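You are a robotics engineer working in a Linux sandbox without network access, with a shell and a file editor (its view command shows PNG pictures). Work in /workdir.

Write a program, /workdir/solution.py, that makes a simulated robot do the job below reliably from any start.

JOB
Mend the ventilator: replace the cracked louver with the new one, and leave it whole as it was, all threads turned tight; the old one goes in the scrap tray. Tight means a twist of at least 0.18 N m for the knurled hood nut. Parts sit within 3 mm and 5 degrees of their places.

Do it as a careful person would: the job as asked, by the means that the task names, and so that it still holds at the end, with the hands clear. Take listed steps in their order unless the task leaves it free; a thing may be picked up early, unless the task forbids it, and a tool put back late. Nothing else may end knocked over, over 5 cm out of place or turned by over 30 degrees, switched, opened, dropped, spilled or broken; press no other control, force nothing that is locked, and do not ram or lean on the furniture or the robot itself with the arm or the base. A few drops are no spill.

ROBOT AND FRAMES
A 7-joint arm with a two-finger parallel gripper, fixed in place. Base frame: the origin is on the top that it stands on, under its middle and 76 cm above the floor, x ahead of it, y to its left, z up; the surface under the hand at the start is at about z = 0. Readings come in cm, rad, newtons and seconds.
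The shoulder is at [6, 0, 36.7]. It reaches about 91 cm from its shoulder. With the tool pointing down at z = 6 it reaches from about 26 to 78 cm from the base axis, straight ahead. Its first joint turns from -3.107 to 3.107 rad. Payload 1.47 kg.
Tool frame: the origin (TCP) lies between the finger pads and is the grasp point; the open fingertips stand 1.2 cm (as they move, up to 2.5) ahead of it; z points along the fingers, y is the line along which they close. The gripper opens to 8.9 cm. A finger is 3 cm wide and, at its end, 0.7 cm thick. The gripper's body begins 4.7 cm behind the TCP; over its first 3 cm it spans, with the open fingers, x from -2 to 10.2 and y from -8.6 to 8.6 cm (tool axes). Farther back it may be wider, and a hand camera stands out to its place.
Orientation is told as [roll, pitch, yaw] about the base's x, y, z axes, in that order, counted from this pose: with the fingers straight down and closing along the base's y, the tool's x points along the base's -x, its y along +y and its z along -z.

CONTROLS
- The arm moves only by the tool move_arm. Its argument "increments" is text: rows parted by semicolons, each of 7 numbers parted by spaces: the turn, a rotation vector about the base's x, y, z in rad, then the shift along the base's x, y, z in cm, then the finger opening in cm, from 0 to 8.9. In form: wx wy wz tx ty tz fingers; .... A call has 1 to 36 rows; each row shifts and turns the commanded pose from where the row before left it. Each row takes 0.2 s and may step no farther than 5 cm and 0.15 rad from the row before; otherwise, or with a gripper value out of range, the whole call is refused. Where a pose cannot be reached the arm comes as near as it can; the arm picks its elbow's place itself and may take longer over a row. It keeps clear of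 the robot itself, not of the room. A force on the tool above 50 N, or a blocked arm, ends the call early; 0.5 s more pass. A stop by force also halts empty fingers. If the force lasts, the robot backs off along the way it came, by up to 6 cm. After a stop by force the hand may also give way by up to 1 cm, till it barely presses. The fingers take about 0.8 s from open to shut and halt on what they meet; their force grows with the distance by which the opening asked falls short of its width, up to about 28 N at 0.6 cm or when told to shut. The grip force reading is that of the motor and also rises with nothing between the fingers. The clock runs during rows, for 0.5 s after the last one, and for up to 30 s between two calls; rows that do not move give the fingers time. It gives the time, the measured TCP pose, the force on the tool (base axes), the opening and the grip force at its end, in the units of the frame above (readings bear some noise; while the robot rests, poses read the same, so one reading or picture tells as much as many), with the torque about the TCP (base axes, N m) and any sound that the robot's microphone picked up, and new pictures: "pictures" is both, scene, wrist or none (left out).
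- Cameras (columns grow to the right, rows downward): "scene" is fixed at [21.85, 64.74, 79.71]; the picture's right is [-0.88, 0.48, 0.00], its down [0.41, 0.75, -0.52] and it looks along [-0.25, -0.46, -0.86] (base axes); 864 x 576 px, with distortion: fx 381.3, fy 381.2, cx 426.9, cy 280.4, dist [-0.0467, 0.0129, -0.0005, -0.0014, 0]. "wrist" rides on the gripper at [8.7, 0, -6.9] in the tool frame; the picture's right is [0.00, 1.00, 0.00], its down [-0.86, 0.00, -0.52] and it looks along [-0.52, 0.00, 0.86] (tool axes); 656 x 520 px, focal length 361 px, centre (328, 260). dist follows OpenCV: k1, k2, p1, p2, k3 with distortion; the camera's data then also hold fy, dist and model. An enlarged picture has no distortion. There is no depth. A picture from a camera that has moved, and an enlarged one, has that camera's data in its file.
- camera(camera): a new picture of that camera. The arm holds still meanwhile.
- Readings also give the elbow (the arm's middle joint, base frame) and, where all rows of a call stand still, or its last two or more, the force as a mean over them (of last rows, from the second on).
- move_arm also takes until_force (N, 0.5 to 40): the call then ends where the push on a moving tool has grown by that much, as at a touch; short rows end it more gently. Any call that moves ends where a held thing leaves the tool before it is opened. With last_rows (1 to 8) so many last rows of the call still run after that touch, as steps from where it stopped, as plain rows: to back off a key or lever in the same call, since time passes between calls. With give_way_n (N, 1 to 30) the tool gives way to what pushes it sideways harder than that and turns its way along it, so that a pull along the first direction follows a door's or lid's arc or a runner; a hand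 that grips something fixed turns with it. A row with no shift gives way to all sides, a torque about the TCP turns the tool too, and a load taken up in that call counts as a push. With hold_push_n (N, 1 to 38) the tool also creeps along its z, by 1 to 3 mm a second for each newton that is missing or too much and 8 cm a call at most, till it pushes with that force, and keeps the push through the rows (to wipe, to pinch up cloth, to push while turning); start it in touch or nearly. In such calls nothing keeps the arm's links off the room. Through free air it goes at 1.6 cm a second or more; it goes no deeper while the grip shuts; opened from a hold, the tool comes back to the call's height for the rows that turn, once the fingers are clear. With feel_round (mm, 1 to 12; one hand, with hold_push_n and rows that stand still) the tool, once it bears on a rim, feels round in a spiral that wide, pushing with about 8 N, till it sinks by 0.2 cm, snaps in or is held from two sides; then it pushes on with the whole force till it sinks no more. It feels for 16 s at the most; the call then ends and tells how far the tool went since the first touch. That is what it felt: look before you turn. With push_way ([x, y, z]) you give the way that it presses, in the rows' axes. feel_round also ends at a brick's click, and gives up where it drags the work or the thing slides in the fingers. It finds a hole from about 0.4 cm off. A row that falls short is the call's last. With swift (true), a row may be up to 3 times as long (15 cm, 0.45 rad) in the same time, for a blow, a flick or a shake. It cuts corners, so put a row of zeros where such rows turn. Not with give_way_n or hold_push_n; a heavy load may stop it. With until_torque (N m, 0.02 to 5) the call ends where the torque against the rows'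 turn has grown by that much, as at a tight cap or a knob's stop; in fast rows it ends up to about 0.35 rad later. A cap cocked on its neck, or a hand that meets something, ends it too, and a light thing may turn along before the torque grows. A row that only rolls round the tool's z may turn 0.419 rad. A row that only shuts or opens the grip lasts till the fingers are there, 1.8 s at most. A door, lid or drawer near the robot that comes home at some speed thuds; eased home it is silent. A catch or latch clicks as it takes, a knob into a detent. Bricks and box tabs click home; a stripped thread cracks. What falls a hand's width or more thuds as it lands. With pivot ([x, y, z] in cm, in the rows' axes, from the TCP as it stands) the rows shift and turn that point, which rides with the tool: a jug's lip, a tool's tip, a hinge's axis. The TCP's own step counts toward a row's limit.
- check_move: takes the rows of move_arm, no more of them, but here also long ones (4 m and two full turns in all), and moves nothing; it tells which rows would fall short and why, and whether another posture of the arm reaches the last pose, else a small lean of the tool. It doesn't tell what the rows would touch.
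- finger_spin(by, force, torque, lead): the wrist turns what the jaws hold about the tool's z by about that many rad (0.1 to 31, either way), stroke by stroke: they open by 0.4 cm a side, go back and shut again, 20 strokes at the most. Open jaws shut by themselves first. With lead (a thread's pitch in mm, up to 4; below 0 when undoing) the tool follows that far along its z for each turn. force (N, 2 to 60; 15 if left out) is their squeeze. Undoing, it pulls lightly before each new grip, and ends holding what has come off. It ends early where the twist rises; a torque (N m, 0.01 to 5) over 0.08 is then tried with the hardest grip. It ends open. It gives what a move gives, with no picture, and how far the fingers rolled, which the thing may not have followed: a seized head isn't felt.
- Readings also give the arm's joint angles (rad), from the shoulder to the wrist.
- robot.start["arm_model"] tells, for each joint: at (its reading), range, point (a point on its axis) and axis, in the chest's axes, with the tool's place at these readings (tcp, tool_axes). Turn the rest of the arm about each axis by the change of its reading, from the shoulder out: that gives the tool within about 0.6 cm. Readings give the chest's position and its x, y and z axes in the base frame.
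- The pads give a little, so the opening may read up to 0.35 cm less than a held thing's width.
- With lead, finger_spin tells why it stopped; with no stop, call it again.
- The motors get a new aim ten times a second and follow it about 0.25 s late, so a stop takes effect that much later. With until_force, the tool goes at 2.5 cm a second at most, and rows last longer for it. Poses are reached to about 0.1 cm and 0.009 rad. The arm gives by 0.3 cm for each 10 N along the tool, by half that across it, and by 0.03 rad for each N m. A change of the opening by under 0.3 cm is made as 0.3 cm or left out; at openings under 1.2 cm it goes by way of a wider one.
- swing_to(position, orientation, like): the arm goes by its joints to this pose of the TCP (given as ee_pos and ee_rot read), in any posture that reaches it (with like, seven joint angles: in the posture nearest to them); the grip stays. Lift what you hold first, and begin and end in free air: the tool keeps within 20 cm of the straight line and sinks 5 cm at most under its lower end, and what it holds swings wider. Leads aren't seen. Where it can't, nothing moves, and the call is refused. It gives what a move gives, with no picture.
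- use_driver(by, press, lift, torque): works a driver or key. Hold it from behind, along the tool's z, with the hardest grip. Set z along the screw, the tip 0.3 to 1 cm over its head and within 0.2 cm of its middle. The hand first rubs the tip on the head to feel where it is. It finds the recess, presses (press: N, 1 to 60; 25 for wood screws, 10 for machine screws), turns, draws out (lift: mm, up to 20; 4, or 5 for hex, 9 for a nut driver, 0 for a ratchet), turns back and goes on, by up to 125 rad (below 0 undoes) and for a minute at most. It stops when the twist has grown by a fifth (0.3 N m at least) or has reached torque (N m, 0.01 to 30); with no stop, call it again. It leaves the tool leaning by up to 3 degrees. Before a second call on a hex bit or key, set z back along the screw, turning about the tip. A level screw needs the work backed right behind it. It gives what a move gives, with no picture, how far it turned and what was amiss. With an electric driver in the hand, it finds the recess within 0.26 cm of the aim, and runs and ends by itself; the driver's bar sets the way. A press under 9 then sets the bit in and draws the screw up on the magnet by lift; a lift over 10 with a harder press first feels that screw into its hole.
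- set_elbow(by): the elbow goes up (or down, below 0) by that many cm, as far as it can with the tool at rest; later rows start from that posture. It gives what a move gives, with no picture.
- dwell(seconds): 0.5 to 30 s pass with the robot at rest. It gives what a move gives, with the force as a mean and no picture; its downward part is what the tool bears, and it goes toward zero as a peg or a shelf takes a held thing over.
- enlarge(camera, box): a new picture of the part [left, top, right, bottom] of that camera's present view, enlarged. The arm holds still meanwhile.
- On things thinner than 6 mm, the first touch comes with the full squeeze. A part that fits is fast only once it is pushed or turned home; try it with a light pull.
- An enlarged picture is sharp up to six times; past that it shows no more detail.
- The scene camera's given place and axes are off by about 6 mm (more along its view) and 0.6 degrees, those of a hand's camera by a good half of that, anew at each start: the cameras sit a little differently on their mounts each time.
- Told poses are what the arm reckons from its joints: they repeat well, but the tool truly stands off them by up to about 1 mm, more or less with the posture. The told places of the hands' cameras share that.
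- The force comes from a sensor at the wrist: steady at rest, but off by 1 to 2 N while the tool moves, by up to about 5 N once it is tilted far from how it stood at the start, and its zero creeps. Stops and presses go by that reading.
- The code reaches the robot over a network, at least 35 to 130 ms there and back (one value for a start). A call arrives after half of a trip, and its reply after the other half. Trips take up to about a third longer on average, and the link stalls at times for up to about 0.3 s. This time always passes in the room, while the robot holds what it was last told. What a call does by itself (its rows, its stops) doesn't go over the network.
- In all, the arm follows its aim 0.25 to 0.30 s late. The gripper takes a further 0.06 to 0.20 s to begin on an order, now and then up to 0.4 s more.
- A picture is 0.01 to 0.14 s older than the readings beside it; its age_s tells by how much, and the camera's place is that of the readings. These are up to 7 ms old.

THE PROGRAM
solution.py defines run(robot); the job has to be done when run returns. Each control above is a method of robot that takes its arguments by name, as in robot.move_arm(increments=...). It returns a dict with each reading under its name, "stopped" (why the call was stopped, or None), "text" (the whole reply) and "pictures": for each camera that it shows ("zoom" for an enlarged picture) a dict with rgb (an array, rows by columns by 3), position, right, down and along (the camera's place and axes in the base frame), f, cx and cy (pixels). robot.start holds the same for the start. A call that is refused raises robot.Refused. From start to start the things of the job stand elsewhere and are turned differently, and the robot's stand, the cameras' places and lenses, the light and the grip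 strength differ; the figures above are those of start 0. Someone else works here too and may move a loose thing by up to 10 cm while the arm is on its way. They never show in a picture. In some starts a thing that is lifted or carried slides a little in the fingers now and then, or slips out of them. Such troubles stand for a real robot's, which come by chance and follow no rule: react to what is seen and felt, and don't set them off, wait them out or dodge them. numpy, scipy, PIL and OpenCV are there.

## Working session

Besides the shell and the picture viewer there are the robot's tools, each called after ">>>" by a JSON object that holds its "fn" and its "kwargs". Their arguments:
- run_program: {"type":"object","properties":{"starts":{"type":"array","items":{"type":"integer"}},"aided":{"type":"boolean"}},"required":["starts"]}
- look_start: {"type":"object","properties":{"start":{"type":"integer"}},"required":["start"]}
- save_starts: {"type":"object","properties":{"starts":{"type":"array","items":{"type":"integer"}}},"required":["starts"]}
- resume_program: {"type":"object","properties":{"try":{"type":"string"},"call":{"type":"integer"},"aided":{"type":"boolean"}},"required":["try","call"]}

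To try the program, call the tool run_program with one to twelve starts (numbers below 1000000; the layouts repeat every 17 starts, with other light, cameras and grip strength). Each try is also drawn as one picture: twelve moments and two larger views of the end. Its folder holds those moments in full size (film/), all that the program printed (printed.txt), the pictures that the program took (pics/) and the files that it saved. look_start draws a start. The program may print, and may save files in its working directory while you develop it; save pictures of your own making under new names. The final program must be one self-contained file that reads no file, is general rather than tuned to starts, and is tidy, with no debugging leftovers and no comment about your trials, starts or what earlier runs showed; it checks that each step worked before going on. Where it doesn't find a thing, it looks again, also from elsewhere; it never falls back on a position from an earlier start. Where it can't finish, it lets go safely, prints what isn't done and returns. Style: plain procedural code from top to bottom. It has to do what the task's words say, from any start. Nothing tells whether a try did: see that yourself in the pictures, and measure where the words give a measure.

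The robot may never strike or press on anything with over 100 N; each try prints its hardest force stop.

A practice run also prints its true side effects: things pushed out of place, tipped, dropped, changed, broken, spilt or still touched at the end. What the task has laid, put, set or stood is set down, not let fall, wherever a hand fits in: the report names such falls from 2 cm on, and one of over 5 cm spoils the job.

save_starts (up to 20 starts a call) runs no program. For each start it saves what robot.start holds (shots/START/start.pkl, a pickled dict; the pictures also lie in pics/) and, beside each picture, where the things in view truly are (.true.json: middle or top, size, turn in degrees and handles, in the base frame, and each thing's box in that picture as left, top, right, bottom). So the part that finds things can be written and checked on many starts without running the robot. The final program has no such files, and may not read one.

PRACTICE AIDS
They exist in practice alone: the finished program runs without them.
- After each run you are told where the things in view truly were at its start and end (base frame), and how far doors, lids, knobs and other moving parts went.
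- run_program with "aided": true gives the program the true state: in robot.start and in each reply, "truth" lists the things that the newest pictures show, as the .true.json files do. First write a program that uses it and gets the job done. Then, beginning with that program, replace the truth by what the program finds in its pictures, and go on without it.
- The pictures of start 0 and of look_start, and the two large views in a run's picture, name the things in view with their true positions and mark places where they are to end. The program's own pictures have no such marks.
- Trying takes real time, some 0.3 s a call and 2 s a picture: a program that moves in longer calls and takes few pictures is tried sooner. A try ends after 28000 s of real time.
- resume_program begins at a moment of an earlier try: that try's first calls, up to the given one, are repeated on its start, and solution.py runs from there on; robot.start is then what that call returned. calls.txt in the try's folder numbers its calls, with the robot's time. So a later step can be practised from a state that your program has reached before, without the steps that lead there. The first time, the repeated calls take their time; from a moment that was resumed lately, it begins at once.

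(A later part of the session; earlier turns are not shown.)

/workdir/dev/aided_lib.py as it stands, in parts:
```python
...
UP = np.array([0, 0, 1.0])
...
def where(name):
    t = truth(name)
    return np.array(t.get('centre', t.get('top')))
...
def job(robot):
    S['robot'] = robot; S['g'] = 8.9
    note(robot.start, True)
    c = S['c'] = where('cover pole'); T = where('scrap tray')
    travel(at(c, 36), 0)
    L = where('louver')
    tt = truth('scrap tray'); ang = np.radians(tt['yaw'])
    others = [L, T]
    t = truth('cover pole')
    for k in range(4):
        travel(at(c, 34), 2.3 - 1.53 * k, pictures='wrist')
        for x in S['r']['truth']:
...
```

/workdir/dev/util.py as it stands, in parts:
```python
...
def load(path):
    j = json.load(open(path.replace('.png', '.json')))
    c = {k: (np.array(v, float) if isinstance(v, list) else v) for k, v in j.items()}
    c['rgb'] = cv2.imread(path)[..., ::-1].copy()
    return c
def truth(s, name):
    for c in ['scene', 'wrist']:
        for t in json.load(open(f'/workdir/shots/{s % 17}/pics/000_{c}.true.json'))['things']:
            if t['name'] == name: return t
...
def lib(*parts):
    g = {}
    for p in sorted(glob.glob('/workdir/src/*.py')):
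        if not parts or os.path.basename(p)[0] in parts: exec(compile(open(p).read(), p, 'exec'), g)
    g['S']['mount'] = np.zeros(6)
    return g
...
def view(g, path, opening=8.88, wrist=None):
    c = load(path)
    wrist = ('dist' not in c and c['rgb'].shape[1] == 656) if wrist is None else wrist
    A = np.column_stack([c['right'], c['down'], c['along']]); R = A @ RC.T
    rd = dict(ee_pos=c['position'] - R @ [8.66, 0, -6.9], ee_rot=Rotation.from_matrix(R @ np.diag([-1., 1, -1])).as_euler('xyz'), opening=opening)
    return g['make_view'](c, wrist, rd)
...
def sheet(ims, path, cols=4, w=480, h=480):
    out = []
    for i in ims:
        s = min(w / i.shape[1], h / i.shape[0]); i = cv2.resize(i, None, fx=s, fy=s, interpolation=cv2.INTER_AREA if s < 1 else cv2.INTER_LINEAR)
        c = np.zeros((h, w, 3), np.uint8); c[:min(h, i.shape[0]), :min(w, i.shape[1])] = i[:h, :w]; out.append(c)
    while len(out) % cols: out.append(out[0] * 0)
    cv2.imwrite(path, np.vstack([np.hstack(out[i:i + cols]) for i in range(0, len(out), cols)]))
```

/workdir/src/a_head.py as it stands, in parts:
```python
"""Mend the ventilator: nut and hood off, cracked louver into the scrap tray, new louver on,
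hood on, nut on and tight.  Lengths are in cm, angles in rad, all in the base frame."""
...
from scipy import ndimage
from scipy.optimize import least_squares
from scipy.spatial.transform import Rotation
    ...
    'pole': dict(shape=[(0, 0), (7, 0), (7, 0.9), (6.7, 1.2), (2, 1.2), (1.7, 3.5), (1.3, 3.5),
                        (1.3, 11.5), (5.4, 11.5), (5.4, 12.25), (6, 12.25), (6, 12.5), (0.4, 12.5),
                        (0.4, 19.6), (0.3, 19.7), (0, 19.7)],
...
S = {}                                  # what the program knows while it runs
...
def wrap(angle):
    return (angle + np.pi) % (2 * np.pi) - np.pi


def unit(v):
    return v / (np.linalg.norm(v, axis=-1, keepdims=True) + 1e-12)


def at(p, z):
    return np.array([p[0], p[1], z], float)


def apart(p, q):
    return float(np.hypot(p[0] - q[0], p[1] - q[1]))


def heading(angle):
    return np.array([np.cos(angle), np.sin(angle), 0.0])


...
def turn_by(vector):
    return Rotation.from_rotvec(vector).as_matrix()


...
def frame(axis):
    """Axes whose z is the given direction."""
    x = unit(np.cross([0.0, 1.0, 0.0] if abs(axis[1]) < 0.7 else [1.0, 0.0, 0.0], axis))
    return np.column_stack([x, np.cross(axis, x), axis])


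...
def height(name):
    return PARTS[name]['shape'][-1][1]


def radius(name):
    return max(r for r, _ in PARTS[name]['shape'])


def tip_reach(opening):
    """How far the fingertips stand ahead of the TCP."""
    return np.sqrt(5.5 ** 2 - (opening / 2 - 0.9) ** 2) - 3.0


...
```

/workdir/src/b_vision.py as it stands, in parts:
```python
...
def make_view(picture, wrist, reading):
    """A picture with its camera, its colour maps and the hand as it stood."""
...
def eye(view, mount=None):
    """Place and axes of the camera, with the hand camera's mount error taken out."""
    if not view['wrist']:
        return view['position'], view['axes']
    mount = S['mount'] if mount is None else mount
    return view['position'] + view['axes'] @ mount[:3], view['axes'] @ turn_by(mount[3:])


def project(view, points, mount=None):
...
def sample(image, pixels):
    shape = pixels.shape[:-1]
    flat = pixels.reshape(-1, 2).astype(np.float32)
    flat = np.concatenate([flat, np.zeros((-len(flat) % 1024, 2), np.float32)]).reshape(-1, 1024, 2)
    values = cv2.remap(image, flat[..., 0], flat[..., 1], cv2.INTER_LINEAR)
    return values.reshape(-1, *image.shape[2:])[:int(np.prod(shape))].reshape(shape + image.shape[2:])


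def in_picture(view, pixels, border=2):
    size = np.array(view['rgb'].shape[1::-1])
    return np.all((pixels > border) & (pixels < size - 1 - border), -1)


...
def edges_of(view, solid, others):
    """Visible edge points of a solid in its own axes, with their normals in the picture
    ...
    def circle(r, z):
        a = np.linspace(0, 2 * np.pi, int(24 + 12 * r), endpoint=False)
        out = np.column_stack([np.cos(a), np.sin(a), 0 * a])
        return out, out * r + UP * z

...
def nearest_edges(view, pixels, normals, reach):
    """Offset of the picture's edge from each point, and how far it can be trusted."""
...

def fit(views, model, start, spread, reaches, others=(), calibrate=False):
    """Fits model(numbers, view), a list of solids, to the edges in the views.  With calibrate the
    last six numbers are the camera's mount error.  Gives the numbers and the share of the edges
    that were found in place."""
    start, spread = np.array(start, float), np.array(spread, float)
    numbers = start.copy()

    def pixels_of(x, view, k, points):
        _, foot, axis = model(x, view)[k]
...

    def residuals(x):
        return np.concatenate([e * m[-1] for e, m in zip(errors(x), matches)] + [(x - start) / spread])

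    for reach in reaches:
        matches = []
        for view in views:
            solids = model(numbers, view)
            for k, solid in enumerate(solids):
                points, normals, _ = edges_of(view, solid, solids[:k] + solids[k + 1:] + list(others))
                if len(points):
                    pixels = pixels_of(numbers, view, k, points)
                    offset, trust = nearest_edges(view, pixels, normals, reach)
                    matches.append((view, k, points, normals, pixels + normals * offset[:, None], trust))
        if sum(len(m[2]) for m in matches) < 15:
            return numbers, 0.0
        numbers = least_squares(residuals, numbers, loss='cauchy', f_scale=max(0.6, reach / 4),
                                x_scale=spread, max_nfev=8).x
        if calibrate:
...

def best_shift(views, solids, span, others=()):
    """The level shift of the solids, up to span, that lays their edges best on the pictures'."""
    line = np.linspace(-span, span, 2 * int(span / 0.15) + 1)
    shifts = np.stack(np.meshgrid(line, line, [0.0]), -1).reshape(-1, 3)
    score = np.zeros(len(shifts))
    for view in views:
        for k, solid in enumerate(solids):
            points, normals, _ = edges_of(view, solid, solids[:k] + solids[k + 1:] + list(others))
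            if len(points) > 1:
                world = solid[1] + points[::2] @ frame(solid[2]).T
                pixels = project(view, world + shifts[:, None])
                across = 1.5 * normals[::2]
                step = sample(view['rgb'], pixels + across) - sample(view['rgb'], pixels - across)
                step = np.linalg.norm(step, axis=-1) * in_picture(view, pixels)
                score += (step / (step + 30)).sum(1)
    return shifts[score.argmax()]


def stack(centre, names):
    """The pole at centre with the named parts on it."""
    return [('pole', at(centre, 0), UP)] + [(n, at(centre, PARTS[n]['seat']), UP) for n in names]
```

View /tmp/a.jpg

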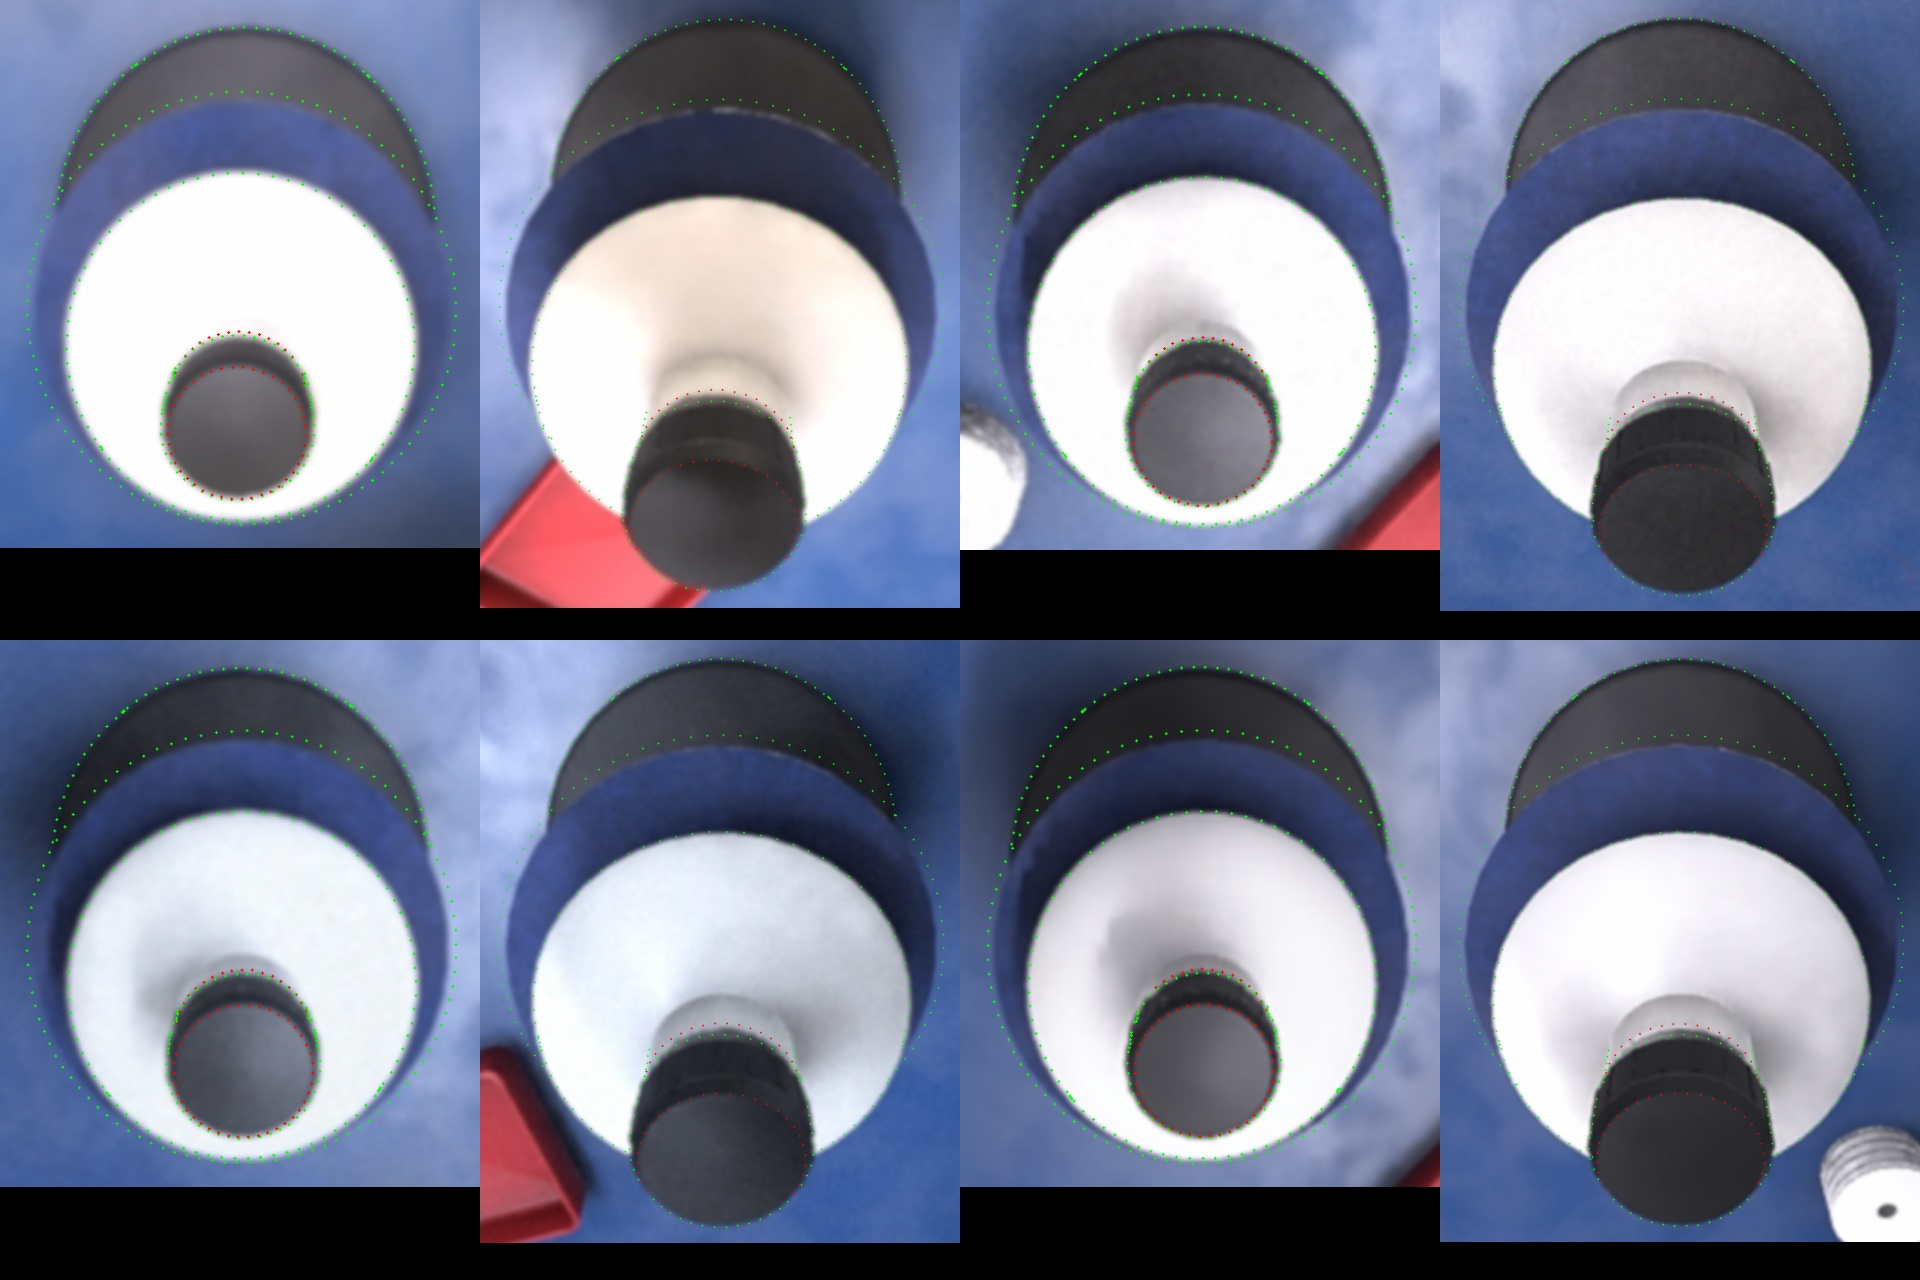

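```bash
cd /workdir; sed -i 's/(1.3, 11.5), (5.4, 11.5), (5.4, 12.25), (6, 12.25), (6, 12.5)/(1.3, 11.6), (4, 11.6), (5.1, 12.25), (5.8, 12.25), (5.8, 12.5)/' src/a_head.py; cat > /tmp/t1.py <<'EOF'
import sys,time; sys.path.insert(0,'/workdir/dev')
from util import *
g=lib('a','b'); globals().update({k:v for k,v in g.items() if k not in ('view',)})
np.set_printoptions(precision=3,suppress=True,linewidth=200)
res={}; ms=[]
def leaning(x,names):
    ax=unit(np.array([x[2],x[3],1])); top=at(x,19.7)
    return [(n,top+ax*(f[2]-19.7),ax) for n,f,_ in stack(x,names)]
for s in [1,5,7,8,10,11,12,15]:
    fs=sorted(glob.glob(f'/workdir/runs/008_start{s}/pics/*wrist.png'))[1:]
    vs=[view(g,f) for f in fs]; c=np.array(truth(s,'cover pole')['centre']); S['mount']=np.zeros(6)
    names=['cracked louver','hood','nut']
    x,q=fit(vs,lambda x,v:leaning(x,names),[*c[:2],0,0,0,0,0,0,0,0],[2,2,.005,.005,.3,.3,.3,.006,.006,.006],[10,6,3,2],calibrate=True)
    print(s,x[:2]-c[:2],np.degrees(x[2:4]),x[4:7],np.degrees(x[7:]),round(q,2)); ms.append(x[4:])
    sol=leaning(x,names)
    for iv,v in enumerate(vs):
        for k,so in enumerate(sol):
            p,n,o=edges_of(v,so,sol[:k]+sol[k+1:])
            if not len(p): continue
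            w=so[1]+p@frame(so[2]).T; px=project(v,w); off,tr=nearest_edges(v,px,n,3)
            out=unit(p*[1,1,0]); d=((project(v,w+0.1*out@frame(so[2]).T)-px)*n).sum(1)/0.1
            near=(out@frame(so[2]).T)@unit((eye(v)[0]-so[1])*[1,1,0])
            for pp,of,t,dd,nn in zip(p,off,tr,d,near):
                if t>0.5: res.setdefault((so[0],round(np.hypot(*pp[:2]),2),round(pp[2],2)),{}).setdefault((iv//4,int(np.digitize(nn,[-.5,.5]))),[]).append(of/dd)
for k,v in sorted(res.items()):
    if sum(map(len,v.values()))>60: print(k,{a:(len(b),round(float(np.median(b)),3)) for a,b in sorted(v.items()) if len(b)>10})
print(np.mean(ms,0),np.std(ms,0))
EOF
python3 /tmp/t1.py | sed 's/np.float64//g'
```

```text
1 [-0.137 -0.021] [0.005 0.039] [0.349 0.006 0.047] [ 0.166 -0.434 -0.056] 0.85
5 [-0.059  0.083] [0.051 0.056] [ 0.177 -0.219  0.127] [-0.1    0.246  0.066] 0.88
7 [-0.026  0.042] [0.073 0.098] [0.144 0.2   0.662] [-0.077 -0.112 -0.086] 0.86
8 [ 0.131 -0.006] [-0.015 -0.053] [-0.028 -0.245  0.336] [-0.562 -0.008  0.011] 0.88
10 [0.152 0.166] [-0.134 -0.072] [0.097 0.119 0.3  ] [-0.299  0.005 -0.142] 0.84
11 [-0.021  0.071] [-0.043  0.003] [ 0.255 -0.159  0.189] [0.499 0.097 0.085] 0.87
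12 [ 0.003 -0.065] [-0.084  0.044] [0.461 0.039 0.293] [ 0.548 -2.299  3.312] 0.87
15 [-0.067  0.07 ] [-0.017  0.017] [-0.136  0.236  0.168] [ 0.081 -0.36   0.034] 0.89
('hood', (1.6), (1.94)) {(0, 1): (64, -0.059), (1, 1): (29, -0.008)}
('hood', (1.6), (2.22)) {(0, 1): (64, -0.019), (1, 1): (19, 0.006)}
('hood', (1.6), (2.5)) {(0, 1): (64, 0.003), (1, 1): (25, -0.127)}
('hood', (1.6), (2.78)) {(0, 1): (56, 0.033), (1, 1): (32, -0.081)}
('hood', (1.6), (3.2)) {(0, 1): (113, 0.004), (0, 2): (458, -0.076), (1, 1): (81, -0.047), (1, 2): (226, -0.099)}
('hood', (4.32), (0.55)) {(0, 0): (748, 0.012), (1, 0): (185, 0.016), (1, 1): (160, 0.006)}
('hood', (4.34), (0.5)) {(0, 0): (64, 0.039), (1, 1): (32, 0.022)}
('hood', (4.41), (0.28)) {(0, 0): (64, 0.044), (1, 1): (32, 0.03)}
('hood', (4.48), (0.06)) {(0, 0): (64, 0.042), (1, 1): (32, 0.033)}
('hood', (4.5), (0.0)) {(0, 0): (57, 0.048), (0, 1): (832, 0.032), (0, 2): (832, 0.016), (1, 1): (248, 0.018), (1, 2): (416, -0.007)}
('nut', (1.5), (2.35)) {(0, 0): (448, 0.001), (0, 1): (447, 0.109), (0, 2): (446, 0.019), (1, 0): (224, -0.064), (1, 1): (198, 0.006), (1, 2): (183, 0.022)}
('nut', (1.68), (0.6)) {(0, 1): (146, -0.017), (0, 2): (470, -0.021), (1, 1): (76, -0.02), (1, 2): (233, 0.039)}
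('nut', (1.68), (0.74)) {(0, 1): (64, -0.001), (1, 1): (32, 0.014)}
('nut', (1.68), (1.02)) {(0, 1): (64, -0.001), (1, 1): (32, 0.024)}
('nut', (1.68), (1.3)) {(0, 1): (64, 0.012), (1, 1): (32, 0.026)}
('nut', (1.68), (1.58)) {(0, 1): (64, 0.011), (1, 1): (32, 0.023)}
('nut', (1.68), (1.86)) {(0, 1): (64, 0.004), (1, 1): (32, 0.017)}
('nut', (1.68), (2.0)) {(0, 0): (470, -0.042), (0, 1): (322, -0.017), (1, 1): (153, -0.013)}
('pole', (5.8), (12.25)) {(0, 2): (780, 0.009), (1, 2): (390, -0.011)}
('pole', (5.8), (12.5)) {(0, 0): (857, -0.046), (0, 1): (853, -0.012), (0, 2): (211, 0.013), (1, 1): (437, -0.003), (1, 2): (87, -0.014)}
('pole', (7.0), (0.0)) {(0, 2): (645, 0.002), (1, 2): (324, -0.013)}
('pole', (7.0), (0.09)) {(0, 2): (61, 0.005), (1, 2): (31, -0.007)}
('pole', (7.0), (0.33)) {(0, 2): (61, 0.004), (1, 2): (31, -0.009)}
('pole', (7.0), (0.57)) {(0, 2): (62, 0.007), (1, 2): (31, -0.012)}
('pole', (7.0), (0.81)) {(0, 2): (63, 0.006), (1, 2): (30, -0.011)}
('pole', (7.0), (0.9)) {(0, 1): (483, -0.001), (0, 2): (459, 0.003), (1, 1): (201, -0.004), (1, 2): (232, -0.01)}
[ 0.165 -0.003  0.265  0.001 -0.006  0.007] [0.181 0.175 0.176 0.006 0.013 0.019]
```

```bash
cd /workdir; python3 - <<'EOF'
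import re
s=open('src/b_vision.py').read()
a=s.index('def fit('); b=s.index('def best_shift')
s=s[:a]+'''def model_edges(view, solids, others, gap):
    """Edge points of each solid; creases within gap pixels of an outline are left out."""
    edges = [edges_of(view, s, solids[:k] + solids[k + 1:] + list(others)) for k, s in enumerate(solids)]
    pixels = [project(view, s[1] + e[0] @ frame(s[2]).T) for s, e in zip(solids, edges)]
    outline = np.concatenate([p[e[2]] for p, e in zip(pixels, edges)] + [np.full((1, 2), -1e3)])
    tree = cKDTree(outline)
    keep = [e[2] | (tree.query(p)[0] > gap) for p, e in zip(pixels, edges)]
    return [(k, e[0][m], e[1][m], p[m]) for k, (e, p, m) in enumerate(zip(edges, pixels, keep)) if m.any()]


def fit(views, model, start, spread, reaches, others=(), calibrate=False):
    """Fits model(numbers, view), a list of solids, to the edges in the views.  With calibrate the
    last six numbers are the camera's mount error.  Gives the numbers and the share of the edges
    that were found in place."""
    start, spread = np.array(start, float), np.array(spread, float)
    numbers = start.copy()

    def errors(x):
        rows = []
        for view, k, points, normals, target in matches:
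            _, foot, axis = model(x, view)[k]
            pixels = project(view, foot + points @ frame(axis).T, x[-6:] if calibrate else None)
            rows.append(((pixels - target) * normals).sum(1))
        return np.concatenate(rows)

    for reach in reaches:
        matches, trust = [], []
        for view in views:
            for k, points, normals, pixels in model_edges(view, model(numbers, view), others, reach + 4):
                offset, weight = nearest_edges(view, pixels, normals, reach)
                matches.append((view, k, points, normals, pixels + normals * offset[:, None]))
                trust.append(weight)
        if sum(map(len, trust)) < 15:
            return numbers, 0.0
        trust = np.concatenate(trust)
        error = errors(numbers)
        slope = np.column_stack([(errors(numbers + d) - error) / 0.01 for d in np.diag(0.01 * spread)])
        step = np.zeros(len(numbers))
        for scale in np.array([2, 1, 0.5, 0.25, 0.25, 0.25]) * reach:
            weight = trust / (1 + ((error + slope @ step) / scale) ** 2) ** 2
            step = -np.linalg.solve((slope.T * weight) @ slope + np.eye(len(step)),
                                    (slope.T * weight) @ error + (numbers - start) / spread)
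        numbers = numbers + step * spread
        if calibrate:
            S['mount'] = numbers[-6:]
    return numbers, float(np.mean(trust * (np.abs(errors(numbers)) < 0.4 * reaches[-1] + 0.3)))


'''+s[b:]
a=s.index('        for k, solid in enumerate(solids):\n            points, normals, _ = edges_of(view, solid, solids[:k] + solids[k + 1:] + list(others))\n            if len(points) > 1'); b=s.index('    return shifts[score')
s=s[:a]+'''        for k, points, normals, _ in model_edges(view, solids, others, 5):
            pixels = project(view, solids[k][1] + points[::2] @ frame(solids[k][2]).T + shifts[:, None])
            across = 1.5 * normals[::2]
            step = sample(view['rgb'], pixels + across) - sample(view['rgb'], pixels - across)
            step = np.linalg.norm(step, axis=-1) * in_picture(view, pixels)
            score += (step / (step + 30)).sum(1)
'''+s[b:]
open('src/b_vision.py','w').write(s)
h=open('src/a_head.py').read().replace('from scipy.optimize import least_squares','from scipy.spatial import cKDTree')
open('src/a_head.py','w').write(h)
EOF
cat > /tmp/t2.py <<'EOF'
import sys,time; sys.path.insert(0,'/workdir/dev')
from util import *
g=lib('a','b'); globals().update({k:v for k,v in g.items() if k not in ('view',)})
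np.set_printoptions(precision=3,suppress=True,linewidth=200)
names=['cracked louver','hood','nut']
def cal(vs,c):
    S['mount']=np.zeros(6)
    x,q=fit(vs,lambda x,v:stack(x,names),[*c[:2],0,0,0,0,0,0],[2,2,.3,.3,.3,.006,.006,.006],[10,6,3,2,2],calibrate=True)
    print(s,len(vs),x[:2]-c[:2],x[2:5],np.degrees(x[5:]),round(q,2))
for s in [0,3]:
    c=np.array(truth(s,'cover pole')['centre'])
    zs=sorted(glob.glob(f'/workdir/runs/006_start{s}/pics/*zoom.png'))[:4]
    ws=[f for f in sorted(glob.glob(f'/workdir/runs/006_start{s}/pics/*wrist.png')) if abs(load(f)['position'][2]-40.9)<0.3][:4]
    cal([view(g,f) for f in zs],c); cal([view(g,f) for f in ws],c)
for s in [1,5,7,8,10,11,12,15]:
    fs=sorted(glob.glob(f'/workdir/runs/008_start{s}/pics/*wrist.png'))[1:]
    vs=[view(g,f) for f in fs]; c=np.array(truth(s,'cover pole')['centre'])
    cal(vs,c); cal(vs[:4],c); cal(vs[4:],c)
EOF
python3 /tmp/t2.py
```

```text
0 4 [ 0.01  -0.059] [-0.195  0.257 -0.024] [-0.092 -0.143 -0.046] 0.84
0 4 [ 0.011 -0.061] [-0.178  0.237 -0.013] [-0.112 -0.148 -0.065] 0.95
3 4 [0.148 0.034] [-0.422  0.322 -0.871] [ 0.244 -0.171 -0.056] 0.71
3 4 [0.146 0.027] [-0.432  0.299 -0.795] [ 0.236 -0.167 -0.03 ] 0.9
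1 6 [-0.136 -0.026] [0.305 0.01  0.057] [ 0.174 -0.298 -0.25 ] 0.89
1 4 [-0.141 -0.031] [0.292 0.048 0.15 ] [ 0.281 -0.28  -0.225] 0.93
1 2 [-0.131 -0.018] [0.314 0.03  0.037] [ 0.246 -0.323 -0.27 ] 0.81
5 6 [-0.066  0.078] [ 0.186 -0.21   0.137] [-0.083  0.22   0.102] 0.92
5 4 [-0.071  0.074] [ 0.162 -0.174  0.181] [-0.008  0.253  0.115] 0.95
5 2 [-0.055  0.075] [ 0.175 -0.2    0.141] [-0.022  0.268  0.122] 0.85
7 6 [-0.037  0.027] [0.142 0.207 0.675] [-0.057 -0.107 -0.09 ] 0.9
7 4 [-0.03   0.017] [0.132 0.233 0.738] [ 0.015 -0.092 -0.077] 0.93
7 2 [-0.042  0.045] [0.129 0.235 0.664] [ 0.05  -0.059 -0.071] 0.85
8 6 [ 0.133 -0.   ] [-0.029 -0.236  0.341] [-0.548 -0.007  0.013] 0.92
8 4 [0.129 0.005] [-0.023 -0.221  0.36 ] [-0.515 -0.008 -0.009] 0.95
8 2 [ 0.138 -0.006] [-0.02  -0.226  0.336] [-0.518 -0.033 -0.019] 0.87
10 6 [0.168 0.178] [0.104 0.134 0.319] [-0.268 -0.026 -0.077] 0.89
10 4 [0.183 0.177] [0.05  0.152 0.406] [-0.193  0.046 -0.013] 0.93
10 2 [0.143 0.161] [0.098 0.145 0.243] [-0.253  0.017 -0.02 ] 0.85
11 6 [-0.016  0.068] [ 0.248 -0.158  0.202] [0.505 0.121 0.036] 0.91
11 4 [-0.016  0.068] [ 0.251 -0.13   0.246] [0.568 0.123 0.032] 0.95
11 2 [-0.017  0.068] [ 0.254 -0.151  0.19 ] [ 0.533  0.097 -0.001] 0.85
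12 6 [ 0.009 -0.074] [-0.125  0.027  0.282] [ 0.538 -0.281 -0.057] 0.91
12 4 [ 0.017 -0.075] [-0.125  0.058  0.336] [ 0.605 -0.265 -0.112] 0.94
12 2 [-0.001 -0.061] [-0.139  0.043  0.271] [ 0.608 -0.236 -0.112] 0.85
15 6 [-0.064  0.067] [-0.155  0.245  0.169] [ 0.091 -0.28  -0.103] 0.93
15 4 [-0.06   0.063] [-0.173  0.264  0.205] [ 0.134 -0.261 -0.071] 0.94
15 2 [-0.068  0.072] [-0.171  0.261  0.167] [ 0.14  -0.229 -0.099] 0.91
```

```bash
cd /workdir; cat > src/c_find.py <<'EOF'
# ---------------------------------------------------------------- finding things

CELL = 0.5
FLOOR = np.stack(np.meshgrid(np.arange(-70, 88, CELL), np.arange(-82, 82, CELL), [0.0],
                             indexing='ij'), -1)[:, :, 0]
VOXEL = 1.5
ROOM = np.stack(np.meshgrid(np.arange(-75, 96, VOXEL), np.arange(-90, 90, VOXEL),
                            np.arange(2.5, 28, VOXEL), indexing='ij'), -1)
TRAY = np.array([12.0, 10.0, 2.8])


def fill_hull(mask, pixels, value=1):
    hull = cv2.convexHull(np.round(np.clip(pixels, -3000, 3000) * 8).astype(np.int32))
    return cv2.fillConvexPoly(mask, hull, value, shift=3)


def past_fingers(view):
    """The part of the picture that the hand leaves open."""
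    if 'open' not in view:
        view['open'] = np.ones(view['rgb'].shape[:2], np.float32)
        tip, half = tip_reach(view['opening']), view['opening'] / 2
        for side in (-1, 1) if view['wrist'] else ():
            corners = [(x, side * (half + y), z) for x in (-1.8, 1.8) for y, z in
                       ((-0.2, tip + 0.2), (1, tip + 0.2), (-0.2, tip - 3.5), (-2, -5), (4.5, -3))]
            fill_hull(view['open'], project(view, view['tcp'] + np.array(corners) @ view['tool'].T), 0)
    return view['open']


def ring_mean(view, colour, z, inner, outer):
    """For each cell of the table, the share of a colour in a ring round it at height z."""
    pixels = project(view, FLOOR + UP * z)
    shown = sample(past_fingers(view), pixels) * ((FLOOR - eye(view)[0]) @ eye(view)[1][:, 2] > 5)
    line = np.arange(-int(outer / CELL), int(outer / CELL) + 1) * CELL
    distance = np.hypot(line[:, None], line)
    ring = ((distance >= inner) & (distance <= outer)).astype(np.float32)
    cover = cv2.filter2D(shown.astype(np.float32), -1, ring / ring.sum())
    share = cv2.filter2D((sample(view['colours'][colour], pixels) * shown).astype(np.float32),
                         -1, ring / ring.sum())
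    return np.where(cover > 0.45, share / np.maximum(cover, 0.45), np.nan)


def rings_for(name, level):
    """Weighted rings (weight, colour, height, inner and outer radius) that mark a thing."""
    if name == 'ventilator':
        return [(0.5, 'black', 1, 0, 6.5), (-0.5, 'black', 0.5, 8, 9.5), (0.9, 'white', 15.8, 0, 4.2),
                (-0.9, 'white', 15.3, 5, 6.5), (0.3, 'black', 20.3, 0, 1.4)]
    if name == 'pole':
        return [(1.2, 'black', 1, 0, 6.5), (-1, 'black', 0.5, 8, 9.5), (-0.6, 'black', 12.4, 2, 5.5)]
    if name == 'tray':
        return [(1, 'red', 1.4, 0, 5), (-1, 'red', 1.4, 9, 11)]
    colour, r = PARTS[name]['colour'], radius(name)
    z = level + (0.8 if name == 'hood' else 0.7 * height(name))
    return [(1, colour, z, 0, 0.85 * r), (-1, colour, z, 1.3 * r, 1.3 * r + 1.5),
            (0.15, 'table', z, 1.3 * r, 1.3 * r + 1.5)]


def candidates(views, name, near=None, within=0.0, level=0.0, count=4):
    """The likeliest places of a thing, best first, as (score, place)."""
    scores = np.array([sum(w * ring_mean(v, *ring) for w, *ring in rings_for(name, level)) for v in views])
    shown = ~np.isnan(scores)
    scores = np.where(shown, np.maximum(scores, 0), 0)
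    score = 0.5 * scores.max(0) + 0.5 * scores.sum(0) / (shown.sum(0) + 0.3)
    reach = np.linalg.norm((FLOOR - SHOULDER)[..., :2], axis=-1)
    score[(reach < 15) | (reach > 80)] = 0
    if near is not None:
        score[np.linalg.norm((FLOOR - near)[..., :2], axis=-1) > within] = 0
    found = []
    while len(found) < count and score.max() > 0.25:
        place = FLOOR.reshape(-1, 3)[score.argmax()]
        found.append((float(score.max()), place))
        score[np.linalg.norm(FLOOR - place, axis=-1) < 4] = 0
    return found


def tray_corners(centre, yaw):
    corners = np.array([(x, y, z) for x in (-0.5, 0.5) for y in (-0.5, 0.5) for z in (0, 1)]) * TRAY
    return centre + corners @ turn_by(UP * yaw).T


def fit_tray(view, guess):
    """Centre and yaw of the tray near the guess, and how well its box covers the red."""
    line = np.arange(-13, 13, 0.2)
    patch = at(guess, 1.4) + np.stack(np.meshgrid(line, line, [0.0]), -1)[:, :, 0]
    pixels = project(view, patch)
    shown = sample(past_fingers(view), pixels) > 0.5
    labels, count = ndimage.label((sample(view['colours']['red'], pixels) > 0.5) & shown)
    if not count:
        return guess, 0.0, 0.0
    red = labels == np.bincount(labels[labels > 0]).argmax()
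    red = fill_hull(np.zeros(red.shape, np.uint8), np.argwhere(red)[:, ::-1]) > 0
    position = eye(view)[0]

    def overlap(x):
        ray = tray_corners(at(x, 0), x[2] / 7) - position
        spots = position + ray * (1.4 - position[2]) / ray[:, 2:]
        box = fill_hull(np.zeros(red.shape, np.uint8), (spots - patch[0, 0])[:, :2] / 0.2) > 0
        return (box & red & shown).sum() / ((box | red) & shown).sum()

    best = max((np.array([*patch[red].mean(0)[:2], 7 * a]) for a in np.arange(0, np.pi, 0.08)), key=overlap)
    for size in (1, 1, 0.5, 0.5, 0.25, 0.25, 0.1, 0.1):
        best = max([best] + [best + size * d for d in np.vstack([np.eye(3), -np.eye(3)])], key=overlap)
    return at(best, 0), best[2] / 7, overlap(best) * min(1, red.sum() * 0.04 / (0.7 * TRAY[0] * TRAY[1]))


# ---------------------------------------------------------------- free room

def carve(view):
    """Marks as free all the room through which this picture shows the bare table."""
    table = cv2.morphologyEx((view['colours']['table'] > 0.5).astype(np.uint8), cv2.MORPH_OPEN,
                             np.ones((5, 5), np.uint8))
    labels, count = ndimage.label(table * past_fingers(view))
    if not count:
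        return
    areas = np.bincount(labels.ravel())
    areas[0] = 0
    table = cv2.erode((areas > 0.15 * areas.max())[labels].astype(np.float32), np.ones((3, 3), np.uint8))
    position, axes = eye(view)
    S['free'] |= (sample(table, project(view, ROOM)) > 0.9) & ((ROOM - position) @ axes[:, 2] > 5)
    steep = np.linalg.norm((FLOOR - position)[..., :2], axis=-1) < 1.5 * position[2]
    S['bare'] += (sample(table * view['colours']['table'], project(view, FLOOR)) > 0.9) & steep \
        & ((FLOOR - position) @ axes[:, 2] > 5)
    S['distance'] = None


EOF
cat > /tmp/t3.py <<'EOF'
import sys,time,pickle; sys.path.insert(0,'/workdir/dev')
from util import *
g=lib('a','b','c'); globals().update({k:v for k,v in g.items() if k not in ('view',)})
np.set_printoptions(precision=1,suppress=True,linewidth=200)
def fmt(cs,c): return ' '.join('%.2f/%.1f'%(sc,apart(p,c)) for sc,p in cs)
for s in range(17):
    st=pickle.load(open(f'/workdir/shots/{s}/start.pkl','rb'))
    vs=[make_view(st['pictures'][k],k=='wrist',st) for k in ('scene','wrist')]
    t=time.time()
    print(s,'V',fmt(candidates(vs,'ventilator',count=2),truth(s,'cover pole')['centre']),'| L',fmt(candidates(vs,'new louver',count=3),truth(s,'louver')['centre']),'| T',fmt(candidates(vs,'tray',count=2),truth(s,'scrap tray')['top']),round(time.time()-t,1))
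ims=[]
for s in [1,5,7,8,10,11,12,15]:
    fs=sorted(glob.glob(f'/workdir/runs/008_start{s}/pics/*.png'))
    vs=[view(g,f) for f in fs]; c=np.array(truth(s,'cover pole')['centre'])
    S['free']=np.zeros(ROOM.shape[:3],bool); S['bare']=np.zeros(FLOOR.shape[:2],int)
    t=time.time()
    for v in vs: carve(v)
    T=truth(s,'scrap tray'); tc=candidates(vs[2:6],'tray',count=2)
    print(s,round(time.time()-t,1),'L',fmt(candidates(vs[2:6]+vs[-1:],'new louver'),truth(s,'louver')['centre']),'T',fmt(tc,T['top']),[(round(apart(a,T['top']),1),round(np.degrees(wrap(2*(b-np.radians(T['yaw'])))/2)),round(q,2)) for a,b,q in [fit_tray(v,tc[0][1]) for v in vs[2:6]]])
    h=((~S['free'])*ROOM[...,2]).max(-1); im=cv2.applyColorMap((h*9).astype(np.uint8),cv2.COLORMAP_JET); im=cv2.resize(im,None,fx=6,fy=6,interpolation=0)
    b=cv2.resize((S['bare']>=2).astype(np.uint8),None,fx=2,fy=2,interpolation=0); cs,_=cv2.findContours(b,cv2.RETR_LIST,cv2.CHAIN_APPROX_NONE); cv2.drawContours(im,cs,-1,(255,255,255),1,offset=(34,22))
    P=lambda p:(int((p[1]+90.75)*4),int((p[0]+75.75)*4))
    cv2.circle(im,P(c),28,(0,255,0),2); cv2.circle(im,P([6,0]),20,(255,0,255),2); cv2.circle(im,P(truth(s,'louver')['centre']),11,(0,255,255),2)
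    lf={1:(71.3,-20.5,5),7:(16.1,-36.4,178),10:(20.6,-27.2,-166),11:(33.5,-21.3,-121),12:(27.1,-13.5,-146),15:(36.4,-.7,-130)}.get(s)
    if lf: cv2.polylines(im,[np.array([P(np.array([*lf[:2],0])+a*21*heading(np.radians(lf[2]))+b*9.6*heading(np.radians(lf[2]+90))) for a,b in((1,1),(1,-1),(-1,-1),(-1,1))])],True,(0,0,0),2)
    ims.append(im[220:])
sheet(ims,'/tmp/a.jpg',3,660,430)
EOF
python3 /tmp/t3.py | sed 's/np.float64//g'
```

```text
0 V 1.27/1.9 0.61/40.7 | L 1.04/0.6 0.63/30.3 0.58/43.4 | T 0.93/1.0 0.72/3.0 0.3
1 V 1.26/0.8 0.47/37.5 | L 0.96/1.0 0.71/47.5 0.62/54.4 | T 0.93/0.5 0.69/4.0 0.3
2 V 1.32/0.2 0.56/66.8 | L 0.97/0.6 0.68/41.9 0.58/47.5 | T 0.92/0.4 0.70/3.6 0.3
3 V 1.32/0.3 0.49/43.9 | L 1.02/0.4 0.58/87.3 0.58/55.2 | T 0.93/0.6 0.66/3.5 0.3
4 V 1.37/1.5 0.64/77.8 | L 0.96/1.0 0.67/35.1 0.58/41.9 | T 0.93/0.5 0.65/4.6 0.3
5 V 1.32/1.2 0.58/37.8 | L 0.83/0.5 0.71/8.9 0.56/64.0 | T 0.93/0.7 0.71/3.4 0.3
6 V 1.24/0.9 0.48/3.2 | L 1.03/0.9 0.65/58.8 0.57/51.4 | T 0.89/2.0 0.64/2.1 0.3
7 V 1.20/0.6 0.61/80.1 | L 0.96/0.3 0.75/25.2 0.70/43.1 | T 0.92/1.0 0.70/3.0 0.3
8 V 1.09/0.3 0.46/116.0 | L 1.04/0.3 0.67/33.2 0.64/25.9 | T 0.93/0.0 0.65/4.0 0.3
9 V 1.14/1.4 0.55/17.1 | L 1.01/1.0 0.63/56.1 0.63/109.0 | T 0.92/0.9 0.70/3.4 0.3
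10 V 1.24/1.1 0.54/41.4 | L 0.88/1.1 0.68/67.2 0.67/60.3 | T 0.72/2.1 0.59/4.0 0.3
11 V 1.39/4.6 0.74/2.6 | L 0.57/62.5 0.51/44.2 0.51/25.2 | T 0.65/6.7 0.56/9.7 0.3
12 V 1.31/0.4 0.58/49.5 | L 1.03/0.6 0.68/36.3 0.62/50.1 | T 0.87/2.2 0.72/1.9 0.3
13 V 1.32/0.6 0.60/70.8 | L 0.94/0.7 0.69/55.9 0.67/64.6 | T 0.93/1.6 0.74/2.9 0.3
14 V 1.24/0.4 0.56/79.7 | L 0.90/0.5 0.60/42.2 0.59/18.4 | T 0.91/0.6 0.73/4.3 0.3
15 V 1.33/0.5 0.51/3.5 | L 0.93/2.2 0.62/64.1 0.57/43.3 | T 0.93/1.6 0.69/2.5 0.3
16 V 1.32/1.1 0.53/90.4 | L 0.89/1.0 0.60/45.1 0.57/47.7 | T 0.88/2.6 0.63/1.9 0.3
1 0.4 L 0.98/1.0 0.62/50.6 0.61/22.4 0.56/46.9 T 0.95/1.0 0.74/3.6 [(1.7, 23, (0.07)), (0.3, 0, (0.99)), (0.6, 0, (0.97)), (0.6, 0, (0.96))]
5 0.4 L 1.03/0.5 0.54/36.5 0.51/20.6 0.51/38.2 T 0.95/0.5 0.66/3.6 [(0.5, 0, (0.98)), (0.4, 0, (0.97)), (0.2, -1, (0.99)), (1.9, 29, (0.06))]
7 0.4 L 1.03/0.4 0.65/42.7 0.59/38.6 0.58/26.7 T 0.95/0.5 0.71/3.6 [(0.3, 0, (0.96)), (1.2, -90, (0.87)), (0.5, 0, 0.0), (0.5, -1, (0.96))]
8 0.3 L 1.06/0.3 0.83/26.9 0.63/13.8 0.59/41.0 T 0.95/0.0 0.66/4.0 [(0.1, 0, (0.97)), (0.8, -72, (0.71)), (3.3, -40, (0.05)), (0.2, 0, (0.98))]
10 0.3 L 0.86/0.2 0.74/59.2 0.68/28.3 0.66/66.6 T 0.95/0.5 0.64/3.8 [(0.1, 0, (0.96)), (0.7, 0, (0.98)), (2.5, 32, (0.04)), (0.5, -1, (0.97))]
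11 0.3 L 0.87/0.6 0.63/58.8 0.63/51.4 0.57/59.3 T 0.95/1.2 0.73/2.9 [(1.0, 0, (0.98)), (0.9, 0, (0.98)), (1.2, -45, 0.0), (0.4, 0, (0.98))]
12 0.3 L 1.03/0.4 0.67/49.1 0.58/47.9 0.57/35.9 T 0.95/0.4 0.66/4.4 [(0.7, 0, (0.98)), (0.4, -45, 0.0), (0.3, 1, (0.96)), (0.6, 0, (0.98))]
15 0.4 L 1.00/0.3 0.56/43.3 0.54/19.1 0.53/28.1 T 0.93/0.5 0.67/4.0 [(0.6, 0, (0.97)), (0.5, 28, (0.38)), (2.1, -31, (0.04)), (0.4, 0, (0.97))]
```

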